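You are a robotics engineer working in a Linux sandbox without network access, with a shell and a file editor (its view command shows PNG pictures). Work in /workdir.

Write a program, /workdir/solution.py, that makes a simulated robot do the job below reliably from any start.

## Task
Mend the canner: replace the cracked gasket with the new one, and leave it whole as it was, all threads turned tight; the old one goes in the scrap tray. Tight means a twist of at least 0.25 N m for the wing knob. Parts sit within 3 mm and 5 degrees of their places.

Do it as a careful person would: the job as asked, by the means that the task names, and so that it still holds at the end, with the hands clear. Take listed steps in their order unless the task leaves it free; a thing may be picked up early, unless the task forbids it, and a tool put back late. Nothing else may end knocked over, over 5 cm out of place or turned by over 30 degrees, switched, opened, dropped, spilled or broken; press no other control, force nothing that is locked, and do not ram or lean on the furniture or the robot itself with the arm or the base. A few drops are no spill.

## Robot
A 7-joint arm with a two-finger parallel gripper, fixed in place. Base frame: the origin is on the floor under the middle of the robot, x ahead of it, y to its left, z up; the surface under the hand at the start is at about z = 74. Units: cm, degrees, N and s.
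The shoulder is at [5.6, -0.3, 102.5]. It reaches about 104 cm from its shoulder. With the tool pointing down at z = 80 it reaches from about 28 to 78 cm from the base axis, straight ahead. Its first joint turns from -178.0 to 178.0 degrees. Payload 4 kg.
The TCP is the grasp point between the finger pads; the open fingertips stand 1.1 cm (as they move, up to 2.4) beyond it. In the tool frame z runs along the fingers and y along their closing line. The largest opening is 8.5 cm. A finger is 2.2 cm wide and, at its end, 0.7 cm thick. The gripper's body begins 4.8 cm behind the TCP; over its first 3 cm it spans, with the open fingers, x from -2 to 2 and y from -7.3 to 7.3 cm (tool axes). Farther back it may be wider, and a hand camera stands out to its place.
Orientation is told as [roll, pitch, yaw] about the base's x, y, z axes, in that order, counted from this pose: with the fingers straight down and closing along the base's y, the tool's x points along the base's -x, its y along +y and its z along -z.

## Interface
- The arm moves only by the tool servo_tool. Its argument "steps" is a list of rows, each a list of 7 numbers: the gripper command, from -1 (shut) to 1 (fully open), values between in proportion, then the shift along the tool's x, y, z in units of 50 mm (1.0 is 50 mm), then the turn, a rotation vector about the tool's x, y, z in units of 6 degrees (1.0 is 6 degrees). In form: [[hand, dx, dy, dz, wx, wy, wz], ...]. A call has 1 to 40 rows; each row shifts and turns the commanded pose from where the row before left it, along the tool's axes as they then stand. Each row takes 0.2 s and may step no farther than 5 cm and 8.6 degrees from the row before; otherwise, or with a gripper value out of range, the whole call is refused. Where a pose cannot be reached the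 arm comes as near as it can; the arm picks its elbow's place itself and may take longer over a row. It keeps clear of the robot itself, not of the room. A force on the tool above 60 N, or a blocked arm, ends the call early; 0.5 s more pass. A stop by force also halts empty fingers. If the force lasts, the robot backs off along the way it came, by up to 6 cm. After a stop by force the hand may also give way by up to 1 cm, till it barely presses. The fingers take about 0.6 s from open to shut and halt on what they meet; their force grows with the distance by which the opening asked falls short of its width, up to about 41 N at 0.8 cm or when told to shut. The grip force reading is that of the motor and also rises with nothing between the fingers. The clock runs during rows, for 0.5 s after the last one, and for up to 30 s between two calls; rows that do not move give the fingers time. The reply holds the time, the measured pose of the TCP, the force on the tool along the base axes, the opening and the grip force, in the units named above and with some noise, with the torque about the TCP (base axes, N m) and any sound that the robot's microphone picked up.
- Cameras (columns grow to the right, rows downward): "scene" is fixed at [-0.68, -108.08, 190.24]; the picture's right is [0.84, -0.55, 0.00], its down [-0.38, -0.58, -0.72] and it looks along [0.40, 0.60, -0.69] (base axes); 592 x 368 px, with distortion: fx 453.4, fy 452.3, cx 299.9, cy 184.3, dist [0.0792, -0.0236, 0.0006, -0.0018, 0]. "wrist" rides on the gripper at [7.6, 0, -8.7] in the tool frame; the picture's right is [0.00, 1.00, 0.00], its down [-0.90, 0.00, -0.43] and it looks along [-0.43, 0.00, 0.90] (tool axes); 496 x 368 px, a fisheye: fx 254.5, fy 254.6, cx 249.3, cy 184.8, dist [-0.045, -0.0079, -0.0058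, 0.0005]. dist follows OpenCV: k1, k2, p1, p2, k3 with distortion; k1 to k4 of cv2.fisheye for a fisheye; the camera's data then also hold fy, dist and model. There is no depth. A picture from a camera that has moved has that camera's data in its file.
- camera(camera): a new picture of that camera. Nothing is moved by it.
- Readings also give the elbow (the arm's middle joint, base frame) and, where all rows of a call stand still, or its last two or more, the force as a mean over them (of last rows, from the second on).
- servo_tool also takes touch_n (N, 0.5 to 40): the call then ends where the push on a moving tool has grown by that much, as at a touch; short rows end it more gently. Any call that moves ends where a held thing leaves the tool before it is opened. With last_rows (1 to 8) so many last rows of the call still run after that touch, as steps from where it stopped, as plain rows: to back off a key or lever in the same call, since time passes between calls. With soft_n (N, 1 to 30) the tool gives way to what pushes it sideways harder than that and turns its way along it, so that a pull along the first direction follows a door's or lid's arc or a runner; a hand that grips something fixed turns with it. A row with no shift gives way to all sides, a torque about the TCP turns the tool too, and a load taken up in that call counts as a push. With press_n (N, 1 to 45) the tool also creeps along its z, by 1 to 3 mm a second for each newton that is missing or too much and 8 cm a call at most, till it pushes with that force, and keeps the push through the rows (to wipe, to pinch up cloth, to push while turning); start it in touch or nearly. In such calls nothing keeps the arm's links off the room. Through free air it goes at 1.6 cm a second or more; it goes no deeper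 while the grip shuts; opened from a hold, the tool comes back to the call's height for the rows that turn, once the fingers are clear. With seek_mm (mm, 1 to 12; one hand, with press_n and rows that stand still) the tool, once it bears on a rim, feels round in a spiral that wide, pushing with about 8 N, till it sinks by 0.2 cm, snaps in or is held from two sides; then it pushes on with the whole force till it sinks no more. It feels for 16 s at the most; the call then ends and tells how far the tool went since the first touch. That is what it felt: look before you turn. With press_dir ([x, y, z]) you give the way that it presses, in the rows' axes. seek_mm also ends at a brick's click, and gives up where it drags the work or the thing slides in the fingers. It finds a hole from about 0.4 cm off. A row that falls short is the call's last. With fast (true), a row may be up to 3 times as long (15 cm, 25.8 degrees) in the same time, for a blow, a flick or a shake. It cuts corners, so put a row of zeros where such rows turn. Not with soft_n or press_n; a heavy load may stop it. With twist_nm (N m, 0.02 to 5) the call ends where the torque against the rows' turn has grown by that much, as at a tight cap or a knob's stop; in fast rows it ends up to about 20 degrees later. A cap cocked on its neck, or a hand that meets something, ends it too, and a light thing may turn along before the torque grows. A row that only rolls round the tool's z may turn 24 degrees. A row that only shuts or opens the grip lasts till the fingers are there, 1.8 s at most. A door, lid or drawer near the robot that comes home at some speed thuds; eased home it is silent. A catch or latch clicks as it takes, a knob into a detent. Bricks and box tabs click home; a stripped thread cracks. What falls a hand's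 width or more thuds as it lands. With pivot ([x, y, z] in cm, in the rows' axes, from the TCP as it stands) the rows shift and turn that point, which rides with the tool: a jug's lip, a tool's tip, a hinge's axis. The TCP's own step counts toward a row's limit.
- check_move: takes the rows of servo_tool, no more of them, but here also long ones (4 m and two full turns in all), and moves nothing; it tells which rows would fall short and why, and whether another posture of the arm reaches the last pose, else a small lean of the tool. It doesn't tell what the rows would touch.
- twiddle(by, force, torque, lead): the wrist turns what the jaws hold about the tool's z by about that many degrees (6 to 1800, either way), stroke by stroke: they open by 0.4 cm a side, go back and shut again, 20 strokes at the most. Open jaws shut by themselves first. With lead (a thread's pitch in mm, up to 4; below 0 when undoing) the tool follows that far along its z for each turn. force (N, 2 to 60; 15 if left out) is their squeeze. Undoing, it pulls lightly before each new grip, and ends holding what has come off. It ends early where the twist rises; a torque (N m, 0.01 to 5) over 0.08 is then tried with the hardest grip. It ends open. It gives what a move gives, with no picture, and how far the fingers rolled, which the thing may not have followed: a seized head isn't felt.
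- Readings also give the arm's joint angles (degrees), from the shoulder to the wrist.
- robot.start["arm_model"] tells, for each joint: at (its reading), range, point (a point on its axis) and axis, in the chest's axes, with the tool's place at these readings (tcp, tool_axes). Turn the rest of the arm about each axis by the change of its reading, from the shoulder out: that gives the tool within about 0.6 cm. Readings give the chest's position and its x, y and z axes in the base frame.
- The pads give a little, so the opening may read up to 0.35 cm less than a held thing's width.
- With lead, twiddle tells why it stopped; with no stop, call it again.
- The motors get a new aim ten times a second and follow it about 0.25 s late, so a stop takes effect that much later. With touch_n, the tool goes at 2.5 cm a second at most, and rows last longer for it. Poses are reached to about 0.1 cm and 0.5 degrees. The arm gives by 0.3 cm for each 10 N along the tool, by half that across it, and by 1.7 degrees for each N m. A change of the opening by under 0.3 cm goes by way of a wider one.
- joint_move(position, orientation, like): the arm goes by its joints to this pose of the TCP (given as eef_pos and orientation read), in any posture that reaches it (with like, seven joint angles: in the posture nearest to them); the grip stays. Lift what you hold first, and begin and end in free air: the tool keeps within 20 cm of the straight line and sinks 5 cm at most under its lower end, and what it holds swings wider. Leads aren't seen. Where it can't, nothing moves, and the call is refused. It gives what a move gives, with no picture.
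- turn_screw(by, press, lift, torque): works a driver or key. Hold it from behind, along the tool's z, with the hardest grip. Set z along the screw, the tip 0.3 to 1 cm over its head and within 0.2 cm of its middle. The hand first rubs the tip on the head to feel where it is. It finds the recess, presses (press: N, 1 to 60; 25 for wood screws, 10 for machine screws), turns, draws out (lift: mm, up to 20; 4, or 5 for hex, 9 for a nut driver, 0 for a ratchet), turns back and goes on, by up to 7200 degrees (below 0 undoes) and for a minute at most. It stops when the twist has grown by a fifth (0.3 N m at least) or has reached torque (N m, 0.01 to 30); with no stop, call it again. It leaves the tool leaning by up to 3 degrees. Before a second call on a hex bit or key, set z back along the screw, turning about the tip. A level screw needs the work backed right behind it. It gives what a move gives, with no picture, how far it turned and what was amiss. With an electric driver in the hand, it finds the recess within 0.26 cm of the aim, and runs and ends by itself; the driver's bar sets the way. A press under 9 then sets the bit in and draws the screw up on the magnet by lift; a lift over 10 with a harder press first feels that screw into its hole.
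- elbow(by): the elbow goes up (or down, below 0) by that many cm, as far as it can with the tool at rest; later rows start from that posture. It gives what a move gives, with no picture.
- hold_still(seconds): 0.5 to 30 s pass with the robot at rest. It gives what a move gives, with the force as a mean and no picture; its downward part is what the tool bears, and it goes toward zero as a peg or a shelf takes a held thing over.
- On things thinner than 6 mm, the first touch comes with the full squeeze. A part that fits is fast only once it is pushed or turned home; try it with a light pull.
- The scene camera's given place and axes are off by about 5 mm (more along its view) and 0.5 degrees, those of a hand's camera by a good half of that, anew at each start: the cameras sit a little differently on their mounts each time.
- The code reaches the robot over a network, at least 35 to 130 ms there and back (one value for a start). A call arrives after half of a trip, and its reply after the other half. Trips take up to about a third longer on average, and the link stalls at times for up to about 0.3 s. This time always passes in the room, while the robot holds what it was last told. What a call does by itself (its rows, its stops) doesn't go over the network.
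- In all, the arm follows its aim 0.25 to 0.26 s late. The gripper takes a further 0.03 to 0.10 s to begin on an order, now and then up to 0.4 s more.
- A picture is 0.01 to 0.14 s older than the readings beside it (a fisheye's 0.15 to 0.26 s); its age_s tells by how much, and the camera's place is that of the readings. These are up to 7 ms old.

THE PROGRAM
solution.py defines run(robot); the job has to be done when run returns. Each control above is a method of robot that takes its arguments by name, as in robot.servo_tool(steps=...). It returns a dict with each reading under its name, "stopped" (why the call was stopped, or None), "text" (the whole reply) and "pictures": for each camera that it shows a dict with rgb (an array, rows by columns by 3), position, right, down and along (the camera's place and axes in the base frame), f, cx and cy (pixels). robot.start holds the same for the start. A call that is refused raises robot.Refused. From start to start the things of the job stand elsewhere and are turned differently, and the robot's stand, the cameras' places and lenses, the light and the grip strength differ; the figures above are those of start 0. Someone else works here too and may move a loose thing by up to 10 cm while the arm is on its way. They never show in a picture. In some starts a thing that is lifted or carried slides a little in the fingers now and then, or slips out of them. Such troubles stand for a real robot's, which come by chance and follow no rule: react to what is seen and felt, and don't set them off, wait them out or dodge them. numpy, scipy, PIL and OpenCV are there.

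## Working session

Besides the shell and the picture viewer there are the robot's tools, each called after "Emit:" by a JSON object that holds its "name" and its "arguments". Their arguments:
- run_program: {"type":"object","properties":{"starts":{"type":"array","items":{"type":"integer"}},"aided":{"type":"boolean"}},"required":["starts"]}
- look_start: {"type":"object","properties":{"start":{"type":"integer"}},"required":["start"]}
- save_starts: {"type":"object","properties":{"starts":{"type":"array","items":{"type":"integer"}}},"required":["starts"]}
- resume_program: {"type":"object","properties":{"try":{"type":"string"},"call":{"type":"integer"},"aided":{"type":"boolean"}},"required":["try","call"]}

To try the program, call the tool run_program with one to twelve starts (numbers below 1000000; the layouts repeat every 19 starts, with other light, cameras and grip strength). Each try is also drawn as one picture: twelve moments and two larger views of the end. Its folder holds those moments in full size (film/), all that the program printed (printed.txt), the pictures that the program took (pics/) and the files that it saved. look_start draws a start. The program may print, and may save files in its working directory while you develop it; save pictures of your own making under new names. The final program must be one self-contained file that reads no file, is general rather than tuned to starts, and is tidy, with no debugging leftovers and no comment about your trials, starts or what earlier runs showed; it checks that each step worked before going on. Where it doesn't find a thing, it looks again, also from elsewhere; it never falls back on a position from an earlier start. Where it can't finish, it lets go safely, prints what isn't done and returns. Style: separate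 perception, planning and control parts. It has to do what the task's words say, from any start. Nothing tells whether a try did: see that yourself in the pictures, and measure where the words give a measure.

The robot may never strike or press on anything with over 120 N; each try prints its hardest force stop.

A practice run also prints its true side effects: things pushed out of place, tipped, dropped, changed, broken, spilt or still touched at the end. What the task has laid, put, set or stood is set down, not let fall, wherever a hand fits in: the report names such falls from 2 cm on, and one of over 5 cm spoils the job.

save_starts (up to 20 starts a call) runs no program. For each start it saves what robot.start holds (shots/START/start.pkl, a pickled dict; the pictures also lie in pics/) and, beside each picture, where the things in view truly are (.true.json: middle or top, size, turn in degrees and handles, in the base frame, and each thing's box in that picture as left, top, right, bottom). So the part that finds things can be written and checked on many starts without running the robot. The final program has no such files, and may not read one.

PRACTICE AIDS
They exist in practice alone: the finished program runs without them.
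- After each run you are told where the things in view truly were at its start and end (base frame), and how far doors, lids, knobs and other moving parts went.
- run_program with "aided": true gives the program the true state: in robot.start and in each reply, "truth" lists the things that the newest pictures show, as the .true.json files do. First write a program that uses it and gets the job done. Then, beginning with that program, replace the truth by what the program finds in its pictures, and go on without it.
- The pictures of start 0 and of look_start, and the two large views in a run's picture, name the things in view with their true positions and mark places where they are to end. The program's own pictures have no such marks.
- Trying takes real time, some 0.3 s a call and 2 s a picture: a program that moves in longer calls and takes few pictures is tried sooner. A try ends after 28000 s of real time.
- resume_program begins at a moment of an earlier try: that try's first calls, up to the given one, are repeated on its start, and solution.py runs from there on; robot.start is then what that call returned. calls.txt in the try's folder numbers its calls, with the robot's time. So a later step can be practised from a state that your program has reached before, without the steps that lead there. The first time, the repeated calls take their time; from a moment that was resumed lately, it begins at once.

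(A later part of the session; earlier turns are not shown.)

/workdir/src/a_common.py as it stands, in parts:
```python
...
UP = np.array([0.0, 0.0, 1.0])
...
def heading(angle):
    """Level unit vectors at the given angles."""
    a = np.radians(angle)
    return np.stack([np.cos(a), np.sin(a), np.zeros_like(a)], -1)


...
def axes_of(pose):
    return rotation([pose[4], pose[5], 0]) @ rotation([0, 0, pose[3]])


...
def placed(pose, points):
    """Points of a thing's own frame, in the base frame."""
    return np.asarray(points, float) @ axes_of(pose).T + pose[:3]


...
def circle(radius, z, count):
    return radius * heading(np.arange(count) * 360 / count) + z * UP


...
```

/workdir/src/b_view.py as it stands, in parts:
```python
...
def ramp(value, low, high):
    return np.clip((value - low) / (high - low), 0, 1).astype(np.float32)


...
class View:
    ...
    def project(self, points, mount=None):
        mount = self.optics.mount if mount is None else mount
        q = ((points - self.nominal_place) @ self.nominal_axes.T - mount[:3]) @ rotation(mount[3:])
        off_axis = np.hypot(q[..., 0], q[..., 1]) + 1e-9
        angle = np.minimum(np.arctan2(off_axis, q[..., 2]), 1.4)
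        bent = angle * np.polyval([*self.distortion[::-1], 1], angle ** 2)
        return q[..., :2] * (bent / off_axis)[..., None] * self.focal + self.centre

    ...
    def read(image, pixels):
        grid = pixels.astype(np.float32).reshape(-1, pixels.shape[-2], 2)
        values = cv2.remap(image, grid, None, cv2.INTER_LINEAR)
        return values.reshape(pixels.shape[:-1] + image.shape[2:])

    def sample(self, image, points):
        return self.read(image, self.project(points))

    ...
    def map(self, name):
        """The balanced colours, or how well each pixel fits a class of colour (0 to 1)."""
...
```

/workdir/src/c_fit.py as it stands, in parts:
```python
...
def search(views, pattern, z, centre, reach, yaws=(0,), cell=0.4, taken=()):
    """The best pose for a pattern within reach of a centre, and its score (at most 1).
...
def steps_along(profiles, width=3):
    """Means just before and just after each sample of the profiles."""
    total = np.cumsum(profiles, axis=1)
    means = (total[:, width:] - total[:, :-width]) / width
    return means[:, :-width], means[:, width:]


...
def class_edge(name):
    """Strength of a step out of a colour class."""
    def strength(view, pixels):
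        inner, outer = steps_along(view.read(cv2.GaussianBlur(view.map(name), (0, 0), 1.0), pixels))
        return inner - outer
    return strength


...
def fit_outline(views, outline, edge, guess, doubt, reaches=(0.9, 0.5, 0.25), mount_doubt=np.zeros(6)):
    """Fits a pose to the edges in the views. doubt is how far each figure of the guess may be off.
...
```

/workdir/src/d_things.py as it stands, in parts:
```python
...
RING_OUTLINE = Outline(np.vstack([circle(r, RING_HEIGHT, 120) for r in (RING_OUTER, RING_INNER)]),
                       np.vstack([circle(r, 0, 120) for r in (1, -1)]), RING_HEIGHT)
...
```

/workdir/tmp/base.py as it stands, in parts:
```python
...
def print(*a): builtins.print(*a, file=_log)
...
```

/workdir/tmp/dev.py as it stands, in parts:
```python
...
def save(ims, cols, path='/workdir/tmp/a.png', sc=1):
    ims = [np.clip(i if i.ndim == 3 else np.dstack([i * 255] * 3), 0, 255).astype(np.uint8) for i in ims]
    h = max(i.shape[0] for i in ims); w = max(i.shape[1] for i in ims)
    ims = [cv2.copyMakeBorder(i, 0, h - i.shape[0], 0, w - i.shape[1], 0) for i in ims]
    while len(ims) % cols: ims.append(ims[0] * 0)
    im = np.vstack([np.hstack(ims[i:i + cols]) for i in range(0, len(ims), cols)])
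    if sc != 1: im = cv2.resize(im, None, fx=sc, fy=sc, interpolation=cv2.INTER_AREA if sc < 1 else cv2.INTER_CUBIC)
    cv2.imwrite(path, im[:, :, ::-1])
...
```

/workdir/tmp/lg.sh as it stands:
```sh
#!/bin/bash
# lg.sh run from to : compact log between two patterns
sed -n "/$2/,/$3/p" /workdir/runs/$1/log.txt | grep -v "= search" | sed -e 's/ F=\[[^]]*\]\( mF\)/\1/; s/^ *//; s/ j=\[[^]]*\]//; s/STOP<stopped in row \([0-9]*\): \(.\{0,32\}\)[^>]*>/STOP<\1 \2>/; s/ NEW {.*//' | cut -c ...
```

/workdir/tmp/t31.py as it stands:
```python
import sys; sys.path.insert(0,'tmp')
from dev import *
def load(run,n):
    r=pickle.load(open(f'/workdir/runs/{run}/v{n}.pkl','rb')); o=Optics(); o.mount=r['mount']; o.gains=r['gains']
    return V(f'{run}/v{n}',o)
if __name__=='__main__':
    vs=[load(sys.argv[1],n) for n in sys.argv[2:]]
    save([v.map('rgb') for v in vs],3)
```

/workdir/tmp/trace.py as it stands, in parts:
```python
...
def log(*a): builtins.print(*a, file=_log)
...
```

```bash
cd /workdir && grep -n "STEP\|> survey\|fit_knob\|TRUE" runs/019_start0/log.txt | cut -c1-220 | head -60; grep -n "look_at_load" -A4 runs/019_start{1,2,4}/log.txt | grep "fit_outline" | sed 's/  */ /g' | cut -c1-230
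```

```text
1:STEP draw the canner within reach at call 0 t=0.0
3:  > survey
7:       TRUE pot(73.7,-4.3,74.0,-66) gask(41.5,3.2,74.0,-163) lid(73.7,-4.3,88.7,-66) knob(85.9,1.2,89.6,-66) knob(62.8,3.5,89.6,-66) knob(72.4,-17.7,89.6,-66) old(73.7,-4.3,87.5,-66)
10:       TRUE pot(73.7,-4.3,74.0,-66) gask(41.5,3.2,74.0,-163) lid(73.7,-4.3,88.7,-66) knob(85.9,1.2,89.6,-66) knob(62.8,3.5,89.6,-66) knob(72.4,-17.7,89.6,-66) old(73.7,-4.3,87.5,-66)
13:       TRUE pot(73.7,-4.3,74.0,-66) gask(41.5,3.2,74.0,-163) lid(73.7,-4.3,88.7,-66) knob(85.9,1.2,89.6,-66) knob(62.8,3.5,89.6,-66) knob(72.4,-17.7,89.6,-66) old(73.7,-4.3,87.5,-66)
16:       TRUE pot(73.7,-4.3,74.0,-66) gask(41.5,3.2,74.0,-163) lid(73.7,-4.3,88.7,-66) knob(85.9,1.2,89.6,-66) knob(62.8,3.5,89.6,-66) knob(72.4,-17.7,89.6,-66) old(73.7,-4.3,87.5,-66)
31:         TRUE pot(73.7,-4.3,74.0,-66) gask(41.5,3.2,74.0,-163) lid(73.7,-4.3,88.7,-66) knob(85.9,1.2,89.6,-66) knob(62.8,3.5,89.6,-66) knob(72.4,-17.7,89.6,-66) old(73.7,-4.3,87.5,-66)
34:         TRUE pot(73.7,-4.3,74.0,-66) gask(41.5,3.2,74.0,-163) lid(73.7,-4.3,88.7,-66) knob(85.9,1.2,89.6,-66) knob(62.8,3.5,89.6,-66) knob(72.4,-17.7,89.6,-66) old(73.7,-4.3,87.5,-66)
41:       TRUE pot(73.7,-4.3,74.0,-66) gask(41.5,3.2,74.0,-163) lid(73.7,-4.3,88.7,-66) knob(85.9,1.2,89.6,-66) knob(62.8,3.5,89.6,-66) knob(72.4,-17.7,89.6,-66) old(73.7,-4.3,87.5,-66)
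44:       TRUE pot(73.7,-4.3,74.0,-66) gask(41.5,3.2,74.0,-163) lid(73.7,-4.3,88.7,-66) knob(85.9,1.2,89.6,-66) knob(62.8,3.5,89.6,-66) knob(72.4,-17.7,89.6,-66) old(73.7,-4.3,87.5,-66)
72:           TRUE pot(40.1,30.8,74.0,-67) gask(41.5,3.2,74.0,-163) lid(40.1,30.9,88.7,-67) knob(52.5,36.1,89.6,-67) knob(29.4,38.7,89.6,-67) knob(38.7,17.5,89.6,-67) old(40.2,30.8,87.5,-67)
75:           TRUE pot(40.1,30.8,74.0,-67) gask(41.5,3.2,74.0,-163) lid(40.1,30.9,88.7,-67) knob(52.5,36.1,89.6,-67) knob(29.4,38.7,89.6,-67) knob(38.7,17.5,89.6,-67) old(40.2,30.8,87.5,-67)
87:         TRUE pot(40.1,30.8,74.0,-67) gask(41.5,3.2,74.0,-163) lid(40.1,30.9,88.7,-67) knob(52.5,36.1,89.6,-67) knob(29.4,38.7,89.6,-67) knob(38.7,17.5,89.6,-67) old(40.2,30.8,87.5,-67)
90:         TRUE pot(40.1,30.8,74.0,-67) gask(41.5,3.2,74.0,-163) lid(40.1,30.9,88.7,-67) knob(52.5,36.1,89.6,-67) knob(29.4,38.7,89.6,-67) knob(38.7,17.5,89.6,-67) old(40.2,30.8,87.5,-67)
97:       TRUE pot(40.1,30.8,74.0,-67) gask(41.5,3.2,74.0,-163) lid(40.1,30.9,88.7,-67) knob(52.5,36.1,89.6,-67) knob(29.4,38.7,89.6,-67) knob(38.7,17.5,89.6,-67) old(40.2,30.8,87.5,-67)
100:       TRUE pot(40.1,30.8,74.0,-67) gask(41.5,3.2,74.0,-163) lid(40.1,30.9,88.7,-67) knob(52.5,36.1,89.6,-67) knob(29.4,38.7,89.6,-67) knob(38.7,17.5,89.6,-67) old(40.2,30.8,87.5,-67)
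104:STEP take the knobs off at call 44 t=111.1
106:  > survey
110:       TRUE pot(40.1,30.8,74.0,-67) gask(41.5,3.2,74.0,-163) lid(40.1,30.9,88.7,-67) knob(52.5,36.1,89.6,-67) knob(29.4,38.7,89.6,-67) knob(38.7,17.5,89.6,-67) old(40.2,30.8,87.5,-67)
113:       TRUE pot(40.1,30.8,74.0,-67) gask(41.5,3.2,74.0,-163) lid(40.1,30.9,88.7,-67) knob(52.5,36.1,89.6,-67) knob(29.4,38.7,89.6,-67) knob(38.7,17.5,89.6,-67) old(40.2,30.8,87.5,-67)
116:       TRUE pot(40.1,30.8,74.0,-67) gask(41.5,3.2,74.0,-163) lid(40.1,30.9,88.7,-67) knob(52.5,36.1,89.6,-67) knob(29.4,38.7,89.6,-67) knob(38.7,17.5,89.6,-67) old(40.2,30.8,87.5,-67)
119:       TRUE pot(40.1,30.8,74.0,-67) gask(41.5,3.2,74.0,-163) lid(40.1,30.9,88.7,-67) knob(52.5,36.1,89.6,-67) knob(29.4,38.7,89.6,-67) knob(38.7,17.5,89.6,-67) old(40.2,30.8,87.5,-67)
132:           TRUE pot(40.1,30.8,74.0,-67) gask(41.5,3.2,74.0,-163) lid(40.1,30.9,88.7,-67) knob(52.5,36.1,89.6,-67) knob(29.4,38.7,89.6,-67) knob(38.7,17.5,89.6,-67) old(40.2,30.8,87.5,-67)
135:           TRUE pot(40.1,30.8,74.0,-67) gask(41.5,3.2,74.0,-163) lid(40.1,30.9,88.7,-67) knob(52.5,36.1,89.6,-67) knob(29.4,38.7,89.6,-67) knob(38.7,17.5,89.6,-67) old(40.2,30.8,87.5,-67)
149:         TRUE pot(40.1,30.8,74.0,-67) gask(41.5,3.2,74.0,-163) lid(40.1,30.9,88.7,-67) knob(52.5,36.1,89.6,-67) knob(29.4,38.7,89.6,-67) knob(38.7,17.5,89.6,-67) old(40.2,30.8,87.5,-67)
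150:      = fit_knob [v21] -> [[52.49,36.23,89.6,113.15,0.,0.] 0.77] 
220:           TRUE pot(40.2,30.8,74.0,-66) gask(41.5,3.2,74.0,-163) lid(40.1,30.9,88.7,-66) knob(30.1,52.8,76.1,67) knob(29.4,38.7,89.6,-66) knob(38.7,17.5,89.6,-66) old(40.2,30.8,87.5,-66)
221:        = fit_knob [v22] -> [[30.11,52.94,76.23,245.52,0.,-0.1] 0.81] 
229:         TRUE pot(40.2,30.8,74.0,-66) gask(41.5,3.2,74.0,-163) lid(40.1,30.9,88.7,-66) knob(29.9,52.9,74.0,67) knob(29.4,38.7,89.6,-66) knob(38.7,17.5,89.6,-66) old(40.2,30.8,87.5,-66)
237:       TRUE pot(40.2,30.8,74.0,-66) gask(41.5,3.2,74.0,-163) lid(40.1,30.9,88.7,-66) knob(29.9,52.9,74.0,67) knob(29.4,38.7,89.6,-66) knob(38.7,17.5,89.6,-66) old(40.2,30.8,87.5,-66)
239:    = fit_knob [v23] -> [[29.97,53.05,74.,66.9,0.,0.] 0.65] 
246:           TRUE pot(40.2,30.8,74.0,-66) gask(41.5,3.2,74.0,-163) lid(40.1,30.9,88.7,-66) knob(29.9,52.9,74.0,67) knob(29.4,38.7,89.6,-66) knob(38.7,17.5,89.6,-66) old(40.2,30.8,87.5,-66)
249:           TRUE pot(40.2,30.8,74.0,-66) gask(41.5,3.2,74.0,-163) lid(40.1,30.9,88.7,-66) knob(29.9,52.9,74.0,67) knob(29.4,38.7,89.6,-66) knob(38.7,17.5,89.6,-66) old(40.2,30.8,87.5,-66)
261:         TRUE pot(40.2,30.8,74.0,-66) gask(41.5,3.2,74.0,-163) lid(40.1,30.9,88.7,-66) knob(29.9,52.9,74.0,67) knob(29.4,38.7,89.6,-66) knob(38.7,17.5,89.6,-66) old(40.2,30.8,87.5,-66)
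262:      = fit_knob [v26] -> [[29.42,38.81,89.6,113.75,0.,0.] 0.76] 
326:           TRUE pot(40.1,30.8,74.0,-67) gask(41.5,3.2,74.0,-163) lid(40.1,30.9,88.7,-67) knob(29.9,52.9,74.0,67) knob(19.9,55.0,76.2,158) knob(38.6,17.5,89.6,-67) old(40.2,30.9,87.5,-67)
327:        = fit_knob [v27] -> [[19.87,55.08,76.21,155.72,0.2,0.1] 0.76] 
335:         TRUE pot(40.1,30.8,74.0,-67) gask(41.5,3.2,74.0,-163) lid(40.1,30.9,88.7,-67) knob(29.9,52.9,74.0,67) knob(20.0,54.9,73.6,158) knob(38.6,17.5,89.6,-67) old(40.2,30.9,87.5,-67)
342:       TRUE pot(40.1,30.8,74.0,-67) gask(41.5,3.2,74.0,-163) lid(40.1,30.9,88.7,-67) knob(29.9,52.9,74.0,67) knob(71.6,65.3,0.0,-171) knob(38.6,17.5,89.6,-67) old(40.2,30.9,87.5,-67)
345:    = fit_knob [v28] -> [[13.37,46.,74.,17.5,0.,0.] 0.43] 
347:    = fit_knob [v28] -> [[16.52,45.65,74.,152.5,0.,0.] 0.45] 
349:    = fit_knob [v28] -> [[18.37,43.97,74.,120.,0.,0.] 0.46] 
352:       TRUE pot(40.1,30.8,74.0,-67) gask(41.5,3.2,74.0,-163) lid(40.1,30.9,88.7,-67) knob(29.9,52.9,74.0,67) knob(71.6,65.3,0.0,-171) knob(38.6,17.5,89.6,-67) old(40.2,30.9,87.5,-67)
355:    = fit_knob [v29] -> [[11.64,39.12,74.,0.,0.,0.] 0.43] 
357:    = fit_knob [v29] -> [[14.67,37.62,74.,130.,0.,0.] 0.44] 
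359:    = fit_knob [v29] -> [[17.84,32.75,74.,68.75,0.,0.] 0.34] 
361:    = fit_knob [v29] -> [[9.77,34.8,74.,32.5,0.,0.] 0.34] 
365:       TRUE pot(40.1,30.8,74.0,-67) gask(41.5,3.2,74.0,-163) lid(40.1,30.9,88.7,-67) knob(29.9,52.9,74.0,67) knob(71.6,65.3,0.0,-171) knob(38.6,17.5,89.6,-67) old(40.2,30.9,87.5,-67)
368:       TRUE pot(40.1,30.8,74.0,-67) gask(41.5,3.2,74.0,-163) lid(40.1,30.9,88.7,-67) knob(29.9,52.9,74.0,67) knob(71.6,65.3,0.0,-171) knob(38.6,17.5,89.6,-67) old(40.2,30.9,87.5,-67)
371:       TRUE pot(40.1,30.8,74.0,-67) gask(41.5,3.2,74.0,-163) lid(40.1,30.9,88.7,-67) knob(29.9,52.9,74.0,67) knob(71.6,65.3,0.0,-171) knob(38.6,17.5,89.6,-67) old(40.2,30.9,87.5,-67)
374:       TRUE pot(40.1,30.8,74.0,-67) gask(41.5,3.2,74.0,-163) lid(40.1,30.9,88.7,-67) knob(29.9,52.9,74.0,67) knob(71.6,65.3,0.0,-171) knob(38.6,17.5,89.6,-67) old(40.2,30.9,87.5,-67)
376:    = fit_knob [v33] -> [[94.95,-31.75,74.,10.6,0.,0.] 0.24] 
378:    = fit_knob [v30] -> [[13.35,-42.58,74.,95.,0.,0.] 0.32] 
380:    = fit_knob [v33] -> [[96.63,-28.6,74.,125.,0.,0.] 0.27] 
382:    = fit_knob [v33] -> [[96.85,-36.48,74.,95.65,0.,0.] 0.02] 
387:       TRUE pot(40.1,30.8,74.0,-67) gask(41.5,3.2,74.0,-163) lid(40.1,30.9,88.7,-67) knob(29.9,52.9,74.0,67) knob(71.6,65.3,0.0,-171) knob(38.6,17.5,89.6,-67) old(40.2,30.9,87.5,-67)
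390:    = fit_knob [v34] -> [[14.42,38.62,74.,-10.6,0.,0.] 0.44] 
392:    = fit_knob [v34] -> [[20.47,35.2,74.,120.,0.,0.] 0.32] 
394:    = fit_knob [v34] -> [[20.47,33.02,74.,70.,0.,0.] 0.31] 
396:    = fit_knob [v34] -> [[14.97,38.47,74.,162.5,0.,0.] 0.45] 
runs/019_start1/log.txt-528- = fit_outline [v44] Outline [66.03,13.02,76.,-84.43,-0.01,0.1] [0.50 0.50 0.20 1 1 1] -> Fit([66.01,13.11,76.03,-84.5,-0.04,0.09] sup=1.00) 
runs/019_start1/log.txt-590- = fit_outline [v50] Outline [41.16,-54.4,76.38,-104.55,-0.19,-0.12] [0.50 0.50 0.20 0 2 2] -> Fit([41.17,-54.67,76.16,-104.55,-1.88,-0.62] sup=0.34) 
runs/019_start1/log.txt-657- = fit_outline [v56] Outline [53.6,-16.86,89.62,-29.6,0.53,0.11] [0.50 0.50 0.20 0 2 2] -> Fit([53.58,-16.85,89.65,-29.6,0.33,0.2] sup=0.78) 
runs/019_start1/log.txt-718- = fit_outline [v62] Outline [53.76,-16.73,92.04,-84.34,0.59,0.16] [0.50 0.50 0.20 1 1 1] -> Fit([53.68,-16.75,92.05,-84.4,0.55,0.03] sup=0.96) 
runs/019_start2/log.txt-522- = fit_outline [v44] Outline [66.9,8.04,75.93,-94.72,-0.09,0.11] [0.50 0.50 0.20 1 1 1] -> Fit([66.93,8.03,75.99,-94.69,-0.27,0.44] sup=1.00) 
runs/019_start2/log.txt-590- = fit_outline [v50] Outline [39.53,-43.29,76.07,-165.35,-0.11,-0.34] [0.50 0.50 0.20 0 2 2] -> Fit([39.57,-43.17,75.64,-165.35,3.88,0.2] sup=0.35) 
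runs/019_start2/log.txt-657- = fit_outline [v56] Outline [48.05,30.78,89.17,20.,-0.21,-0.29] [0.50 0.50 0.20 0 2 2] -> Fit([47.88,30.6,89.06,20.,0.49,-0.52] sup=0.98) 
runs/019_start2/log.txt-755- = fit_outline [v66] Outline [48.06,30.98,92.03,-94.44,-0.28,0.32] [0.50 0.50 0.20 1 1 1] -> Fit([48.04,30.3,91.99,-94.57,-5.56,1.64] sup=0.89) 
runs/019_start4/log.txt-494- = fit_outline [v40] Outline [38.93,-8.85,75.99,-1.78,-0.,-0.1] [0.50 0.50 0.20 1 1 1] -> Fit([38.85,-8.86,75.98,-1.58,0.16,0.14] sup=1.00) 
runs/019_start4/log.txt-560- = fit_outline [v46] Outline [41.58,-38.94,76.53,-91.67,-0.12,-0.29] [0.50 0.50 0.20 0 2 2] -> Fit([41.34,-39.13,76.79,-91.67,-3.47,5.59] sup=0.57) 
runs/019_start4/log.txt-627- = fit_outline [v52] Outline [57.95,10.84,89.55,-29.9,-0.15,-0.55] [0.50 0.50 0.20 0 2 2] -> Fit([58.07,11.09,89.75,-29.9,0.25,-0.01] sup=0.77) 
runs/019_start4/log.txt-687- = fit_outline [v58] Outline [57.86,10.68,92.13,-31.71,-0.05,-0.09] [0.50 0.50 0.20 1 1 1] -> Fit([57.92,10.63,92.1,-31.55,-0.2,0.07] sup=0.99) 
```

```bash
cd /workdir && cat > tmp/t34.py <<'EOF'
from t31 import *
ims=[]
for run,n,p in (('019_start1',50,[41.16,-54.4,76.38,-104.55,-0.19,-0.12]),('019_start2',50,[39.53,-43.29,76.07,-165.35,-0.11,-0.34]),('019_start4',46,[41.58,-38.94,76.53,-91.67,-0.12,-0.29])):
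    v=load(run,n); p=np.array(p)
    print([ (t['centre'],t['tilt'],t['foot_top_z']) for t in v.truth if t['name']=='cracked gasket'], v.hand)
    im=v.map('rgb').copy()
    for q in v.project(placed(p,RING_OUTLINE.points)): cv2.circle(im,(int(q[0]),int(q[1])),1,(255,0,0),-1)
    ims+= [im, v.map('grey'), v.map('yellow')]
save(ims,3)
EOF
python3 tmp/t34.py
```

```text
[([41.3, -54.4, 77.0], 0, [76.3, 77.7])] [ 46.6  -45.07  79.18 150.3   -0.06  -0.31]
[([39.2, -43.3, 76.4], 1, [75.7, 77.1])] [ 31.01 -50.29  78.67 128.9   -0.54  -0.44]
[([41.6, -38.9, 77.3], 1, [76.5, 78.2])] [ 48.52 -30.68  79.37 140.    -0.24  -0.45]
```

View /workdir/tmp/a.png

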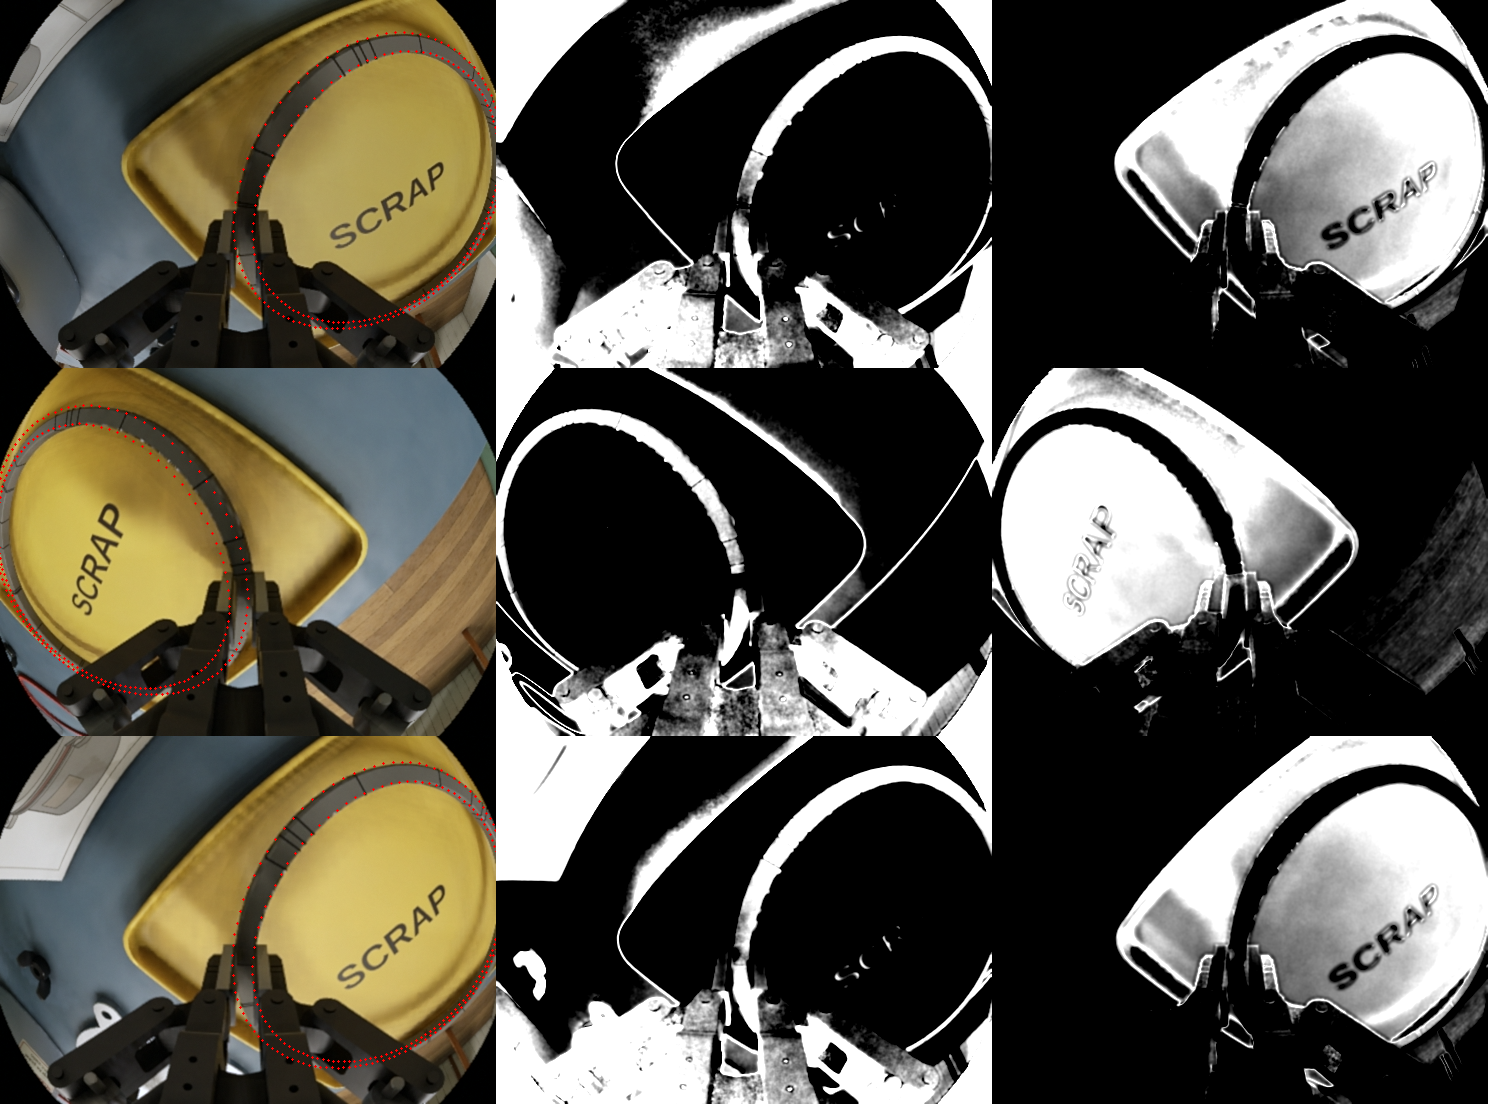

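```bash
cd /workdir && cat > tmp/t34.py <<'EOF'
from t31 import *
import re
ims=[]
def radial(v,c,name,z):
    # class profile over radius, per angle
    ang=np.arange(0,360,1.0); rad=np.arange(8.5,13.5,0.03)
    pts=c+rad[None,:,None]*heading(ang)[:,None,:]+z*UP
    return v.sample(v.map('rgb'),pts)*v.sample(v.clear,pts)[...,None]
for run,ns in (('019_start2',(50,51,52,56)),('019_start4',(46,47,48,52))):
  for n in ns:
    v=load(run,n)
    name='gasket' if n==ns[-1] else 'cracked gasket'
    t=[t for t in v.truth if t['name']==name][0]; print(run,n,t['centre'],t['foot_top_z'],v.hand)
    c=np.array(t['centre'])
    im=radial(v,c,'grey',0.6).transpose(1,0,2).copy()
    for r in (10.3,11.3): im[int((r-8.5)/0.03),::6]=(255,0,0)
    ims.append(cv2.resize(im,None,fx=2,fy=1))
save(ims,2)
EOF
python3 tmp/t34.py;  W=200 tmp/lg.sh 019_start2 'STEP put the old' 'STEP lay' | grep -v "^#\|TRUE"
```

```text
019_start2 50 [39.2, -43.3, 76.4] [75.7, 77.1] [ 31.01 -50.29  78.67 128.9   -0.54  -0.44]
019_start2 51 [39.3, -43.6, 75.0] [74.4, 75.6] [ 39.74 -43.32 101.07 128.    -0.33  -0.39]
019_start2 52 [39.3, -43.6, 75.0] [74.4, 75.6] [ 39.64 -43.25 101.   128.    -0.33  -0.39]
019_start2 56 [47.9, 30.6, 89.7] [89.0, 90.4] [ 51.8   20.61  91.98 200.2   -0.33  -0.55]
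019_start4 46 [41.6, -38.9, 77.3] [76.5, 78.2] [ 48.52 -30.68  79.37 140.    -0.24  -0.45]
019_start4 47 [41.6, -38.7, 75.0] [74.4, 75.6] [ 41.43 -38.89 101.03 132.7    0.06  -0.36]
019_start4 48 [41.6, -38.7, 75.0] [74.4, 75.6] [ 41.35 -38.82 101.04 132.7    0.06  -0.36]
019_start4 52 [58.2, 11.1, 90.1] [89.4, 90.8] [ 52.51  20.26  92.19 210.    -0.31  -0.87]
STEP put the old gasket in the scrap tray at call 266 t=675.2
> scrap_old_gasket
> locate tray
= fit_outline [v48] Outline [39.79,-43.49,74.,0.,0.,0.] [1 1 0 4 0 0] -> Fit([39.78,-43.44,74.,1.48,0.,0.] sup=0.96) 
< locate [39.78,-43.44,74.,1.48,0.,0.]
> locate old gasket
= fit_outline [v49] Outline [48.16,31.18,87.5,-94.86,0.,0.] [1 1 0 4 0 0] -> Fit([48.25,30.82,87.5,-94.85,0.,0.] sup=0.83) 
< locate [48.25,30.82,87.5,-94.85,0.,0.]
> move_gasket old gasket [39.78,-43.44,74.4,1.48,0.,0.]
= plan_gasket_move old gasket [39.78,-43.44,74.4,1.48,0.,0.] -> [[51.94,20.67,90.2,200.,0.,0.] [39.78,-43.44,74.4,-164.85,0.,0.]] 
> take old gasket [51.94,20.67,90.2,200.,0.,0.]
> close_in [51.94,20.67,90.2,200.,0.,0.] 3.00
< close_in True
< take True
> lift 1.50
> put [39.78,-43.44,74.4,-164.85,0.,0.]
> bring [39.78,-43.44,75.4,-164.85,0.,0.]
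> look_at_load
= fit_outline [v50] Outline [39.53,-43.29,76.07,-165.35,-0.11,-0.34] [0.50 0.50 0.20 0 2 2] -> Fit([39.57,-43.17,75.64,-165.35,3.88,0.2] sup=0.35) 
< look_at_load 0.45
> set_down 74.40
< set_down -0.43
> let_go 2.40
> locate tray
= fit_outline [v51] Outline [39.78,-43.44,74.,0.,0.,0.] [1 1 0 4 0 0] -> Fit([39.81,-43.43,74.,1.47,0.,0.] sup=0.95) 
< locate [39.81,-43.43,74.,1.47,0.,0.]
> locate old gasket
= fit_outline [v52] Outline [39.24,-43.41,74.,0.,0.,0.] [1 1 0 0 0 0] -> Fit([39.22,-43.65,74.,0.,0.,0.] sup=0.57) 
< locate [39.22,-43.65,74.,0.,0.,0.]
STEP lay the new gasket on the pot at call 290 t=732.7
```

View /workdir/tmp/a.png

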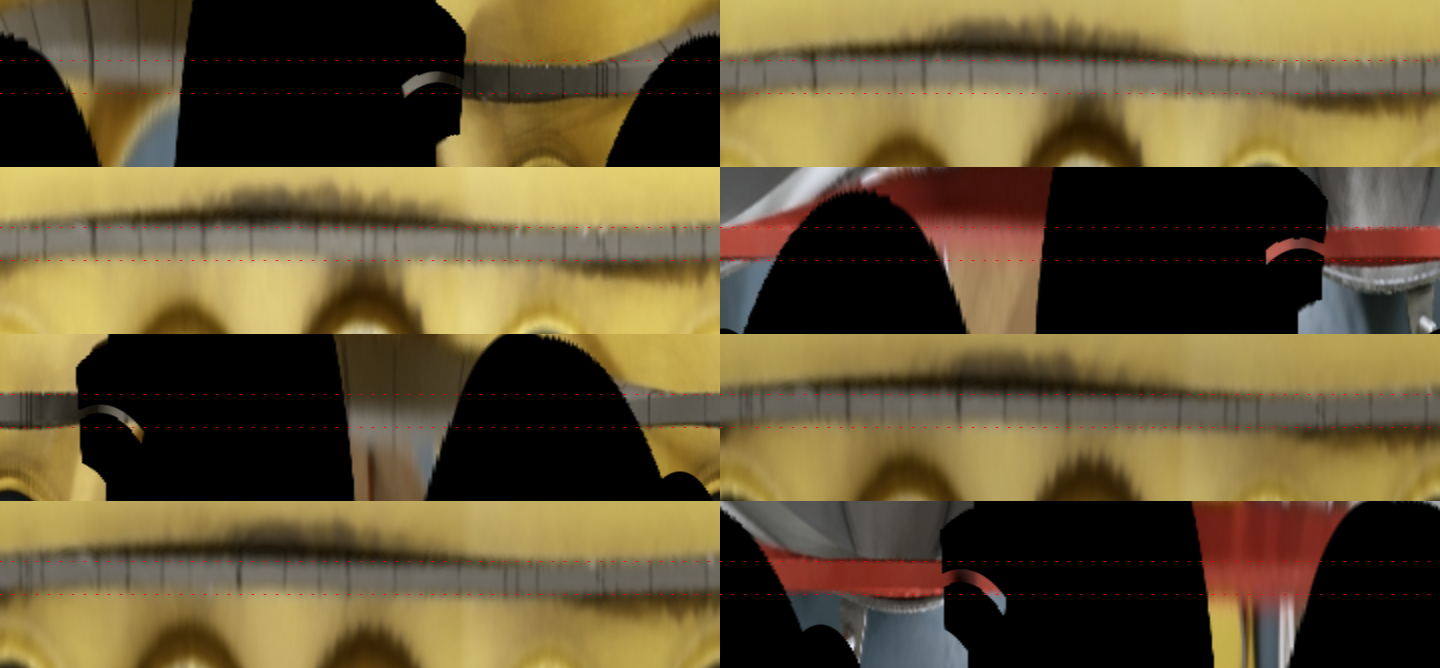

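```bash
cd /workdir && cat > tmp/t35.py <<'EOF'
from t31 import *
import re
def edge2(name):
    def strength(view, pixels):
        inner, outer = steps_along(view.read(view.map("rgb"), pixels))
        step = np.linalg.norm(outer - inner, axis=-1) / (np.maximum(inner, outer).mean(axis=-1) + 40)
        before, after = steps_along(view.read(cv2.GaussianBlur(view.map(name), (0, 0), 2.0), pixels))
        return step * ramp(before - after, 0, 0.08)
    return strength
for run in sorted(glob.glob('runs/01[6-9]*')):
    if not os.path.exists(run+'/log.txt'): continue
    for l in open(run+'/log.txt'):
        m=re.search(r'fit_outline \[v(\d+)(?: v(\d+))?\] Outline \[([^]]*)\] \[([^]]*)\]',l)
        if not m: continue
        doubt=np.array(m[4].split(),float)
        if doubt[3]!=0: continue
        g=np.array(m[3].split(','),float); r=run.split('/')[1]
        try: vs=[load(r,n) for n in m.groups()[:2] if n]
        except Exception as e: continue
        ts=[t for t in vs[0].truth if 'gasket' in t['name']]
        if not ts: continue
        t=min(ts,key=lambda t:np.linalg.norm(np.array(t['centre'])-g[:3])); col='red' if t['name']=='gasket' else 'grey'
        tp=np.array(t['centre'])-[0,0,0.6]
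        out=''
        for e in (class_edge(col),edge2(col)):
            f=fit_outline(vs,RING_OUTLINE,e,g,doubt)
            out+=f' | err {f.pose[:3]-tp} tilt {f.pose[4:]} sup {f.support:.2f}'
        print(r[:10],m[1],col,'held' if doubt[4] else 'lies',t['tilt'],out)
EOF
python3 tmp/t35.py
```

```text
019_start1 50 grey held 0  | err [-0.13 -0.27 -0.24] tilt [-1.87 -0.62] sup 0.34 | err [-0.2  -0.11  0.02] tilt [-0.73  0.26] sup 0.67
019_start1 52 grey lies 0  | err [-0.11  0.   -0.4 ] tilt [0. 0.] sup 0.54 | err [-0.13 -0.02 -0.4 ] tilt [0. 0.] sup 0.88
019_start1 55 red lies 0  | err [-0.09  0.01  0.  ] tilt [0. 0.] sup 0.96 | err [-0.08  0.02  0.  ] tilt [0. 0.] sup 0.94
019_start1 56 red held 1  | err [-0.12 -0.05  0.05] tilt [0.33 0.2 ] sup 0.78 | err [-0.1  -0.12 -0.07] tilt [-0.66  0.16] sup 0.87
019_start1 57 red lies 0  | err [-0.    0.03  0.  ] tilt [0. 0.] sup 0.88 | err [-0.02  0.03  0.  ] tilt [0. 0.] sup 0.82
019_start2 50 grey held 1  | err [ 0.37  0.13 -0.16] tilt [ 4.12 -0.  ] sup 0.34 | err [ 0.14 -0.07 -0.05] tilt [1.17 0.24] sup 0.68
019_start2 52 grey lies 0  | err [-0.08 -0.05 -0.4 ] tilt [0. 0.] sup 0.57 | err [-0.09 -0.08 -0.4 ] tilt [0. 0.] sup 0.89
019_start2 55 red lies 0  | err [-0.09 -0.04  0.  ] tilt [0. 0.] sup 0.90 | err [-0.04 -0.06  0.  ] tilt [0. 0.] sup 0.97
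019_start2 56 red held 0  | err [-0.02 -0.   -0.04] tilt [ 0.5  -0.53] sup 0.98 | err [-0.01  0.09 -0.27] tilt [ 1.73 -0.99] sup 0.88
019_start2 57 red lies 0  | err [ 0.05 -0.09  0.  ] tilt [0. 0.] sup 0.93 | err [ 0.05 -0.08  0.  ] tilt [0. 0.] sup 0.81
019_start4 46 grey held 1  | err [-0.26 -0.23  0.09] tilt [-3.48  5.59] sup 0.57 | err [-0.13 -0.17  0.  ] tilt [-2.7   1.39] sup 0.66
019_start4 48 grey lies 0  | err [-0.1  -0.06 -0.4 ] tilt [0. 0.] sup 0.53 | err [-0.13 -0.09 -0.4 ] tilt [0. 0.] sup 0.92
019_start4 51 red lies 0  | err [-0.12 -0.11  0.  ] tilt [0. 0.] sup 0.93 | err [-0.07 -0.08  0.  ] tilt [0. 0.] sup 0.93
019_start4 52 red held 0  | err [-0.13 -0.    0.25] tilt [ 0.25 -0.  ] sup 0.77 | err [-0.03 -0.09  0.02] tilt [-0.78 -1.41] sup 0.87
019_start4 53 red lies 0  | err [-0.03 -0.07  0.  ] tilt [0. 0.] sup 0.81 | err [-0.05 -0.05  0.  ] tilt [0. 0.] sup 0.85
```

```bash
cd /workdir && cat > tmp/t35.py <<'EOF'
from t31 import *
import re
def edge2(name):
    def strength(view, pixels):
        inner, outer = steps_along(view.read(view.map("rgb"), pixels))
        step = np.linalg.norm(outer - inner, axis=-1) / (np.maximum(inner, outer).mean(axis=-1) + 40)
        before, after = steps_along(view.read(cv2.GaussianBlur(view.map(name), (0, 0), 2.0), pixels))
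        return step * ramp(before - after, 0, 0.08)
    return strength
for run in sorted(glob.glob('runs/01[6-9]*')):
    if not os.path.exists(run+'/log.txt'): continue
    for l in open(run+'/log.txt'):
        m=re.search(r'fit_outline \[v(\d+)(?: v(\d+))?\] Outline \[([^]]*)\] \[([^]]*)\]',l)
        if not m: continue
        doubt=np.array(m[4].split(),float)
        if doubt[3]!=0: continue
        g=np.array(m[3].split(','),float); r=run.split('/')[1]
        try: vs=[load(r,n) for n in m.groups()[:2] if n]
        except Exception as e: continue
        ts=[t for t in vs[0].truth if 'gasket' in t['name']]
        if not ts: continue
        t=min(ts,key=lambda t:np.linalg.norm(np.array(t['centre'])-g[:3])); col='red' if t['name']=='gasket' else 'grey'
        tp=np.array(t['centre'])-[0,0,0.6]
        if not doubt[4]: continue
        print(r[:10],m[1],col,'held' if doubt[4] else 'lies',t['tilt'], 'expected', g[:3]-tp, g[4:])
        for en,e in (('cls',class_edge(col)),('e2',edge2(col)),('met',metal_edge))[:3 if col=='grey' else 2]:
          out=en
          for pitch in (0,7,-7):
            y=axes_of(vs[0].hand)[:,1]; g2=g.copy(); g2[4:]+=pitch*y[:2]
            for d in ((0.5,0.5,0,0,0,0),doubt):
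              f=fit_outline(vs,RING_OUTLINE,e,g2,np.array(d))
              out+=f' | {np.linalg.norm((f.pose[:3]-tp)[:2]):.2f} {f.pose[4:].round(1)} s{f.support:.2f}'
          print('   ',out)
EOF
python3 tmp/t35.py
```

```text
019_start1 50 grey held 0 expected [-0.14  0.   -0.02] [-0.19 -0.12]
    cls | 0.17 [-0.2 -0.1] s0.35 | 0.30 [-1.9 -0.6] s0.34 | 0.23 [-3.7 -6.2] s0.28 | 0.29 [-2.7 -1.1] s0.35 | 0.46 [3.3 6. ] s0.23 | 0.39 [-2.2  4.5] s0.49
    e2 | 0.23 [-0.2 -0.1] s0.67 | 0.23 [-0.7  0.3] s0.67 | 0.10 [-3.7 -6.2] s0.26 | 0.26 [-1.8 -0.6] s0.63 | 0.34 [3.3 6. ] s0.26 | 0.26 [-0.3  2.1] s0.67
    met | 0.22 [-0.2 -0.1] s0.22 | 0.23 [0.7 1.2] s0.24 | 0.27 [-3.7 -6.2] s0.17 | 0.24 [-1.   0.2] s0.22 | 0.79 [3.3 6. ] s0.14 | 0.32 [0.6 4.8] s0.19
019_start1 56 red held 1 expected [-0.1  -0.06  0.02] [0.53 0.11]
    cls | 0.13 [0.5 0.1] s0.76 | 0.13 [0.3 0.2] s0.78 | 0.05 [-0.7 -6.8] s0.35 | 0.13 [-0.2 -0.5] s0.72 | 0.22 [1.8 7. ] s0.29 | 0.16 [-0.5  1.4] s0.74
    e2 | 0.14 [0.5 0.1] s0.74 | 0.16 [-0.7  0.2] s0.87 | 0.11 [-0.7 -6.8] s0.34 | 0.20 [-1.7 -1.2] s0.72 | 0.26 [1.8 7. ] s0.34 | 0.15 [0.2 1.2] s0.69
019_start2 50 grey held 1 expected [0.33 0.01 0.27] [-0.11 -0.34]
    cls | 0.15 [-0.1 -0.3] s0.32 | 0.39 [ 4.1 -0. ] s0.34 | 0.09 [-5.6 -4.7] s0.22 | 0.22 [-2.  -0.2] s0.45 | 0.45 [5.3 4.1] s0.38 | 0.47 [5.9 1.6] s0.45
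    e2 | 0.23 [-0.1 -0.3] s0.52 | 0.15 [1.2 0.2] s0.68 | 0.20 [-5.6 -4.7] s0.25 | 0.15 [ 0.2 -0.9] s0.69 | 0.24 [5.3 4.1] s0.47 | 0.16 [4.3 0.7] s0.66
    met | 0.28 [-0.1 -0.3] s0.10 | 0.30 [0.6 0.8] s0.13 | 0.05 [-5.6 -4.7] s0.09 | 0.11 [-2.8 -1.3] s0.15 | 0.36 [5.3 4.1] s0.15 | 0.09 [5.  0.4] s0.27
019_start2 56 red held 0 expected [0.15 0.18 0.07] [-0.21 -0.29]
    cls | 0.04 [-0.2 -0.3] s0.89 | 0.02 [ 0.5 -0.5] s0.98 | 0.17 [ 2.2 -6.9] s0.30 | 0.03 [ 1. -1.] s0.96 | 0.36 [-2.6  6.3] s0.33 | 0.03 [-0.3  0.5] s0.78
    e2 | 0.00 [-0.2 -0.3] s0.78 | 0.09 [ 1.7 -1. ] s0.88 | 0.24 [ 2.2 -6.9] s0.36 | 0.11 [ 2.2 -1.6] s0.84 | 0.22 [-2.6  6.3] s0.33 | 0.03 [0.1 1. ] s0.79
019_start4 46 grey held 1 expected [-0.02 -0.04 -0.17] [-0.12 -0.29]
    cls | 0.13 [-0.1 -0.3] s0.19 | 0.35 [-3.5  5.6] s0.57 | 0.12 [-4.6 -5.7] s0.25 | 0.37 [-7.7  3.7] s0.45 | 0.33 [4.4 5.1] s0.23 | 0.35 [0.6 2.8] s0.34
    e2 | 0.20 [-0.1 -0.3] s0.49 | 0.21 [-2.7  1.4] s0.66 | 0.07 [-4.6 -5.7] s0.21 | 0.21 [-3.2  1. ] s0.74 | 0.21 [4.4 5.1] s0.26 | 0.21 [-2.   1.2] s0.70
    met | 0.17 [-0.1 -0.3] s0.18 | 0.84 [0.2 0.9] s0.23 | 0.20 [-4.6 -5.7] s0.19 | 0.20 [-3.8 -5.9] s0.19 | 0.32 [4.4 5.1] s0.13 | 0.22 [1.8 2.4] s0.26
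019_start4 52 red held 0 expected [-0.25 -0.26  0.05] [-0.15 -0.55]
    cls | 0.09 [-0.2 -0.6] s0.70 | 0.13 [ 0.3 -0. ] s0.77 | 0.11 [ 3.3 -6.6] s0.30 | 0.14 [ 0.1 -2.2] s0.77 | 0.11 [-3.6  5.5] s0.22 | 0.13 [0.3 1. ] s0.77
    e2 | 0.08 [-0.2 -0.6] s0.79 | 0.10 [-0.8 -1.4] s0.87 | 0.07 [ 3.3 -6.6] s0.35 | 0.11 [-0.7 -4.3] s0.74 | 0.16 [-3.6  5.5] s0.33 | 0.10 [-1.  -0.4] s0.77
```

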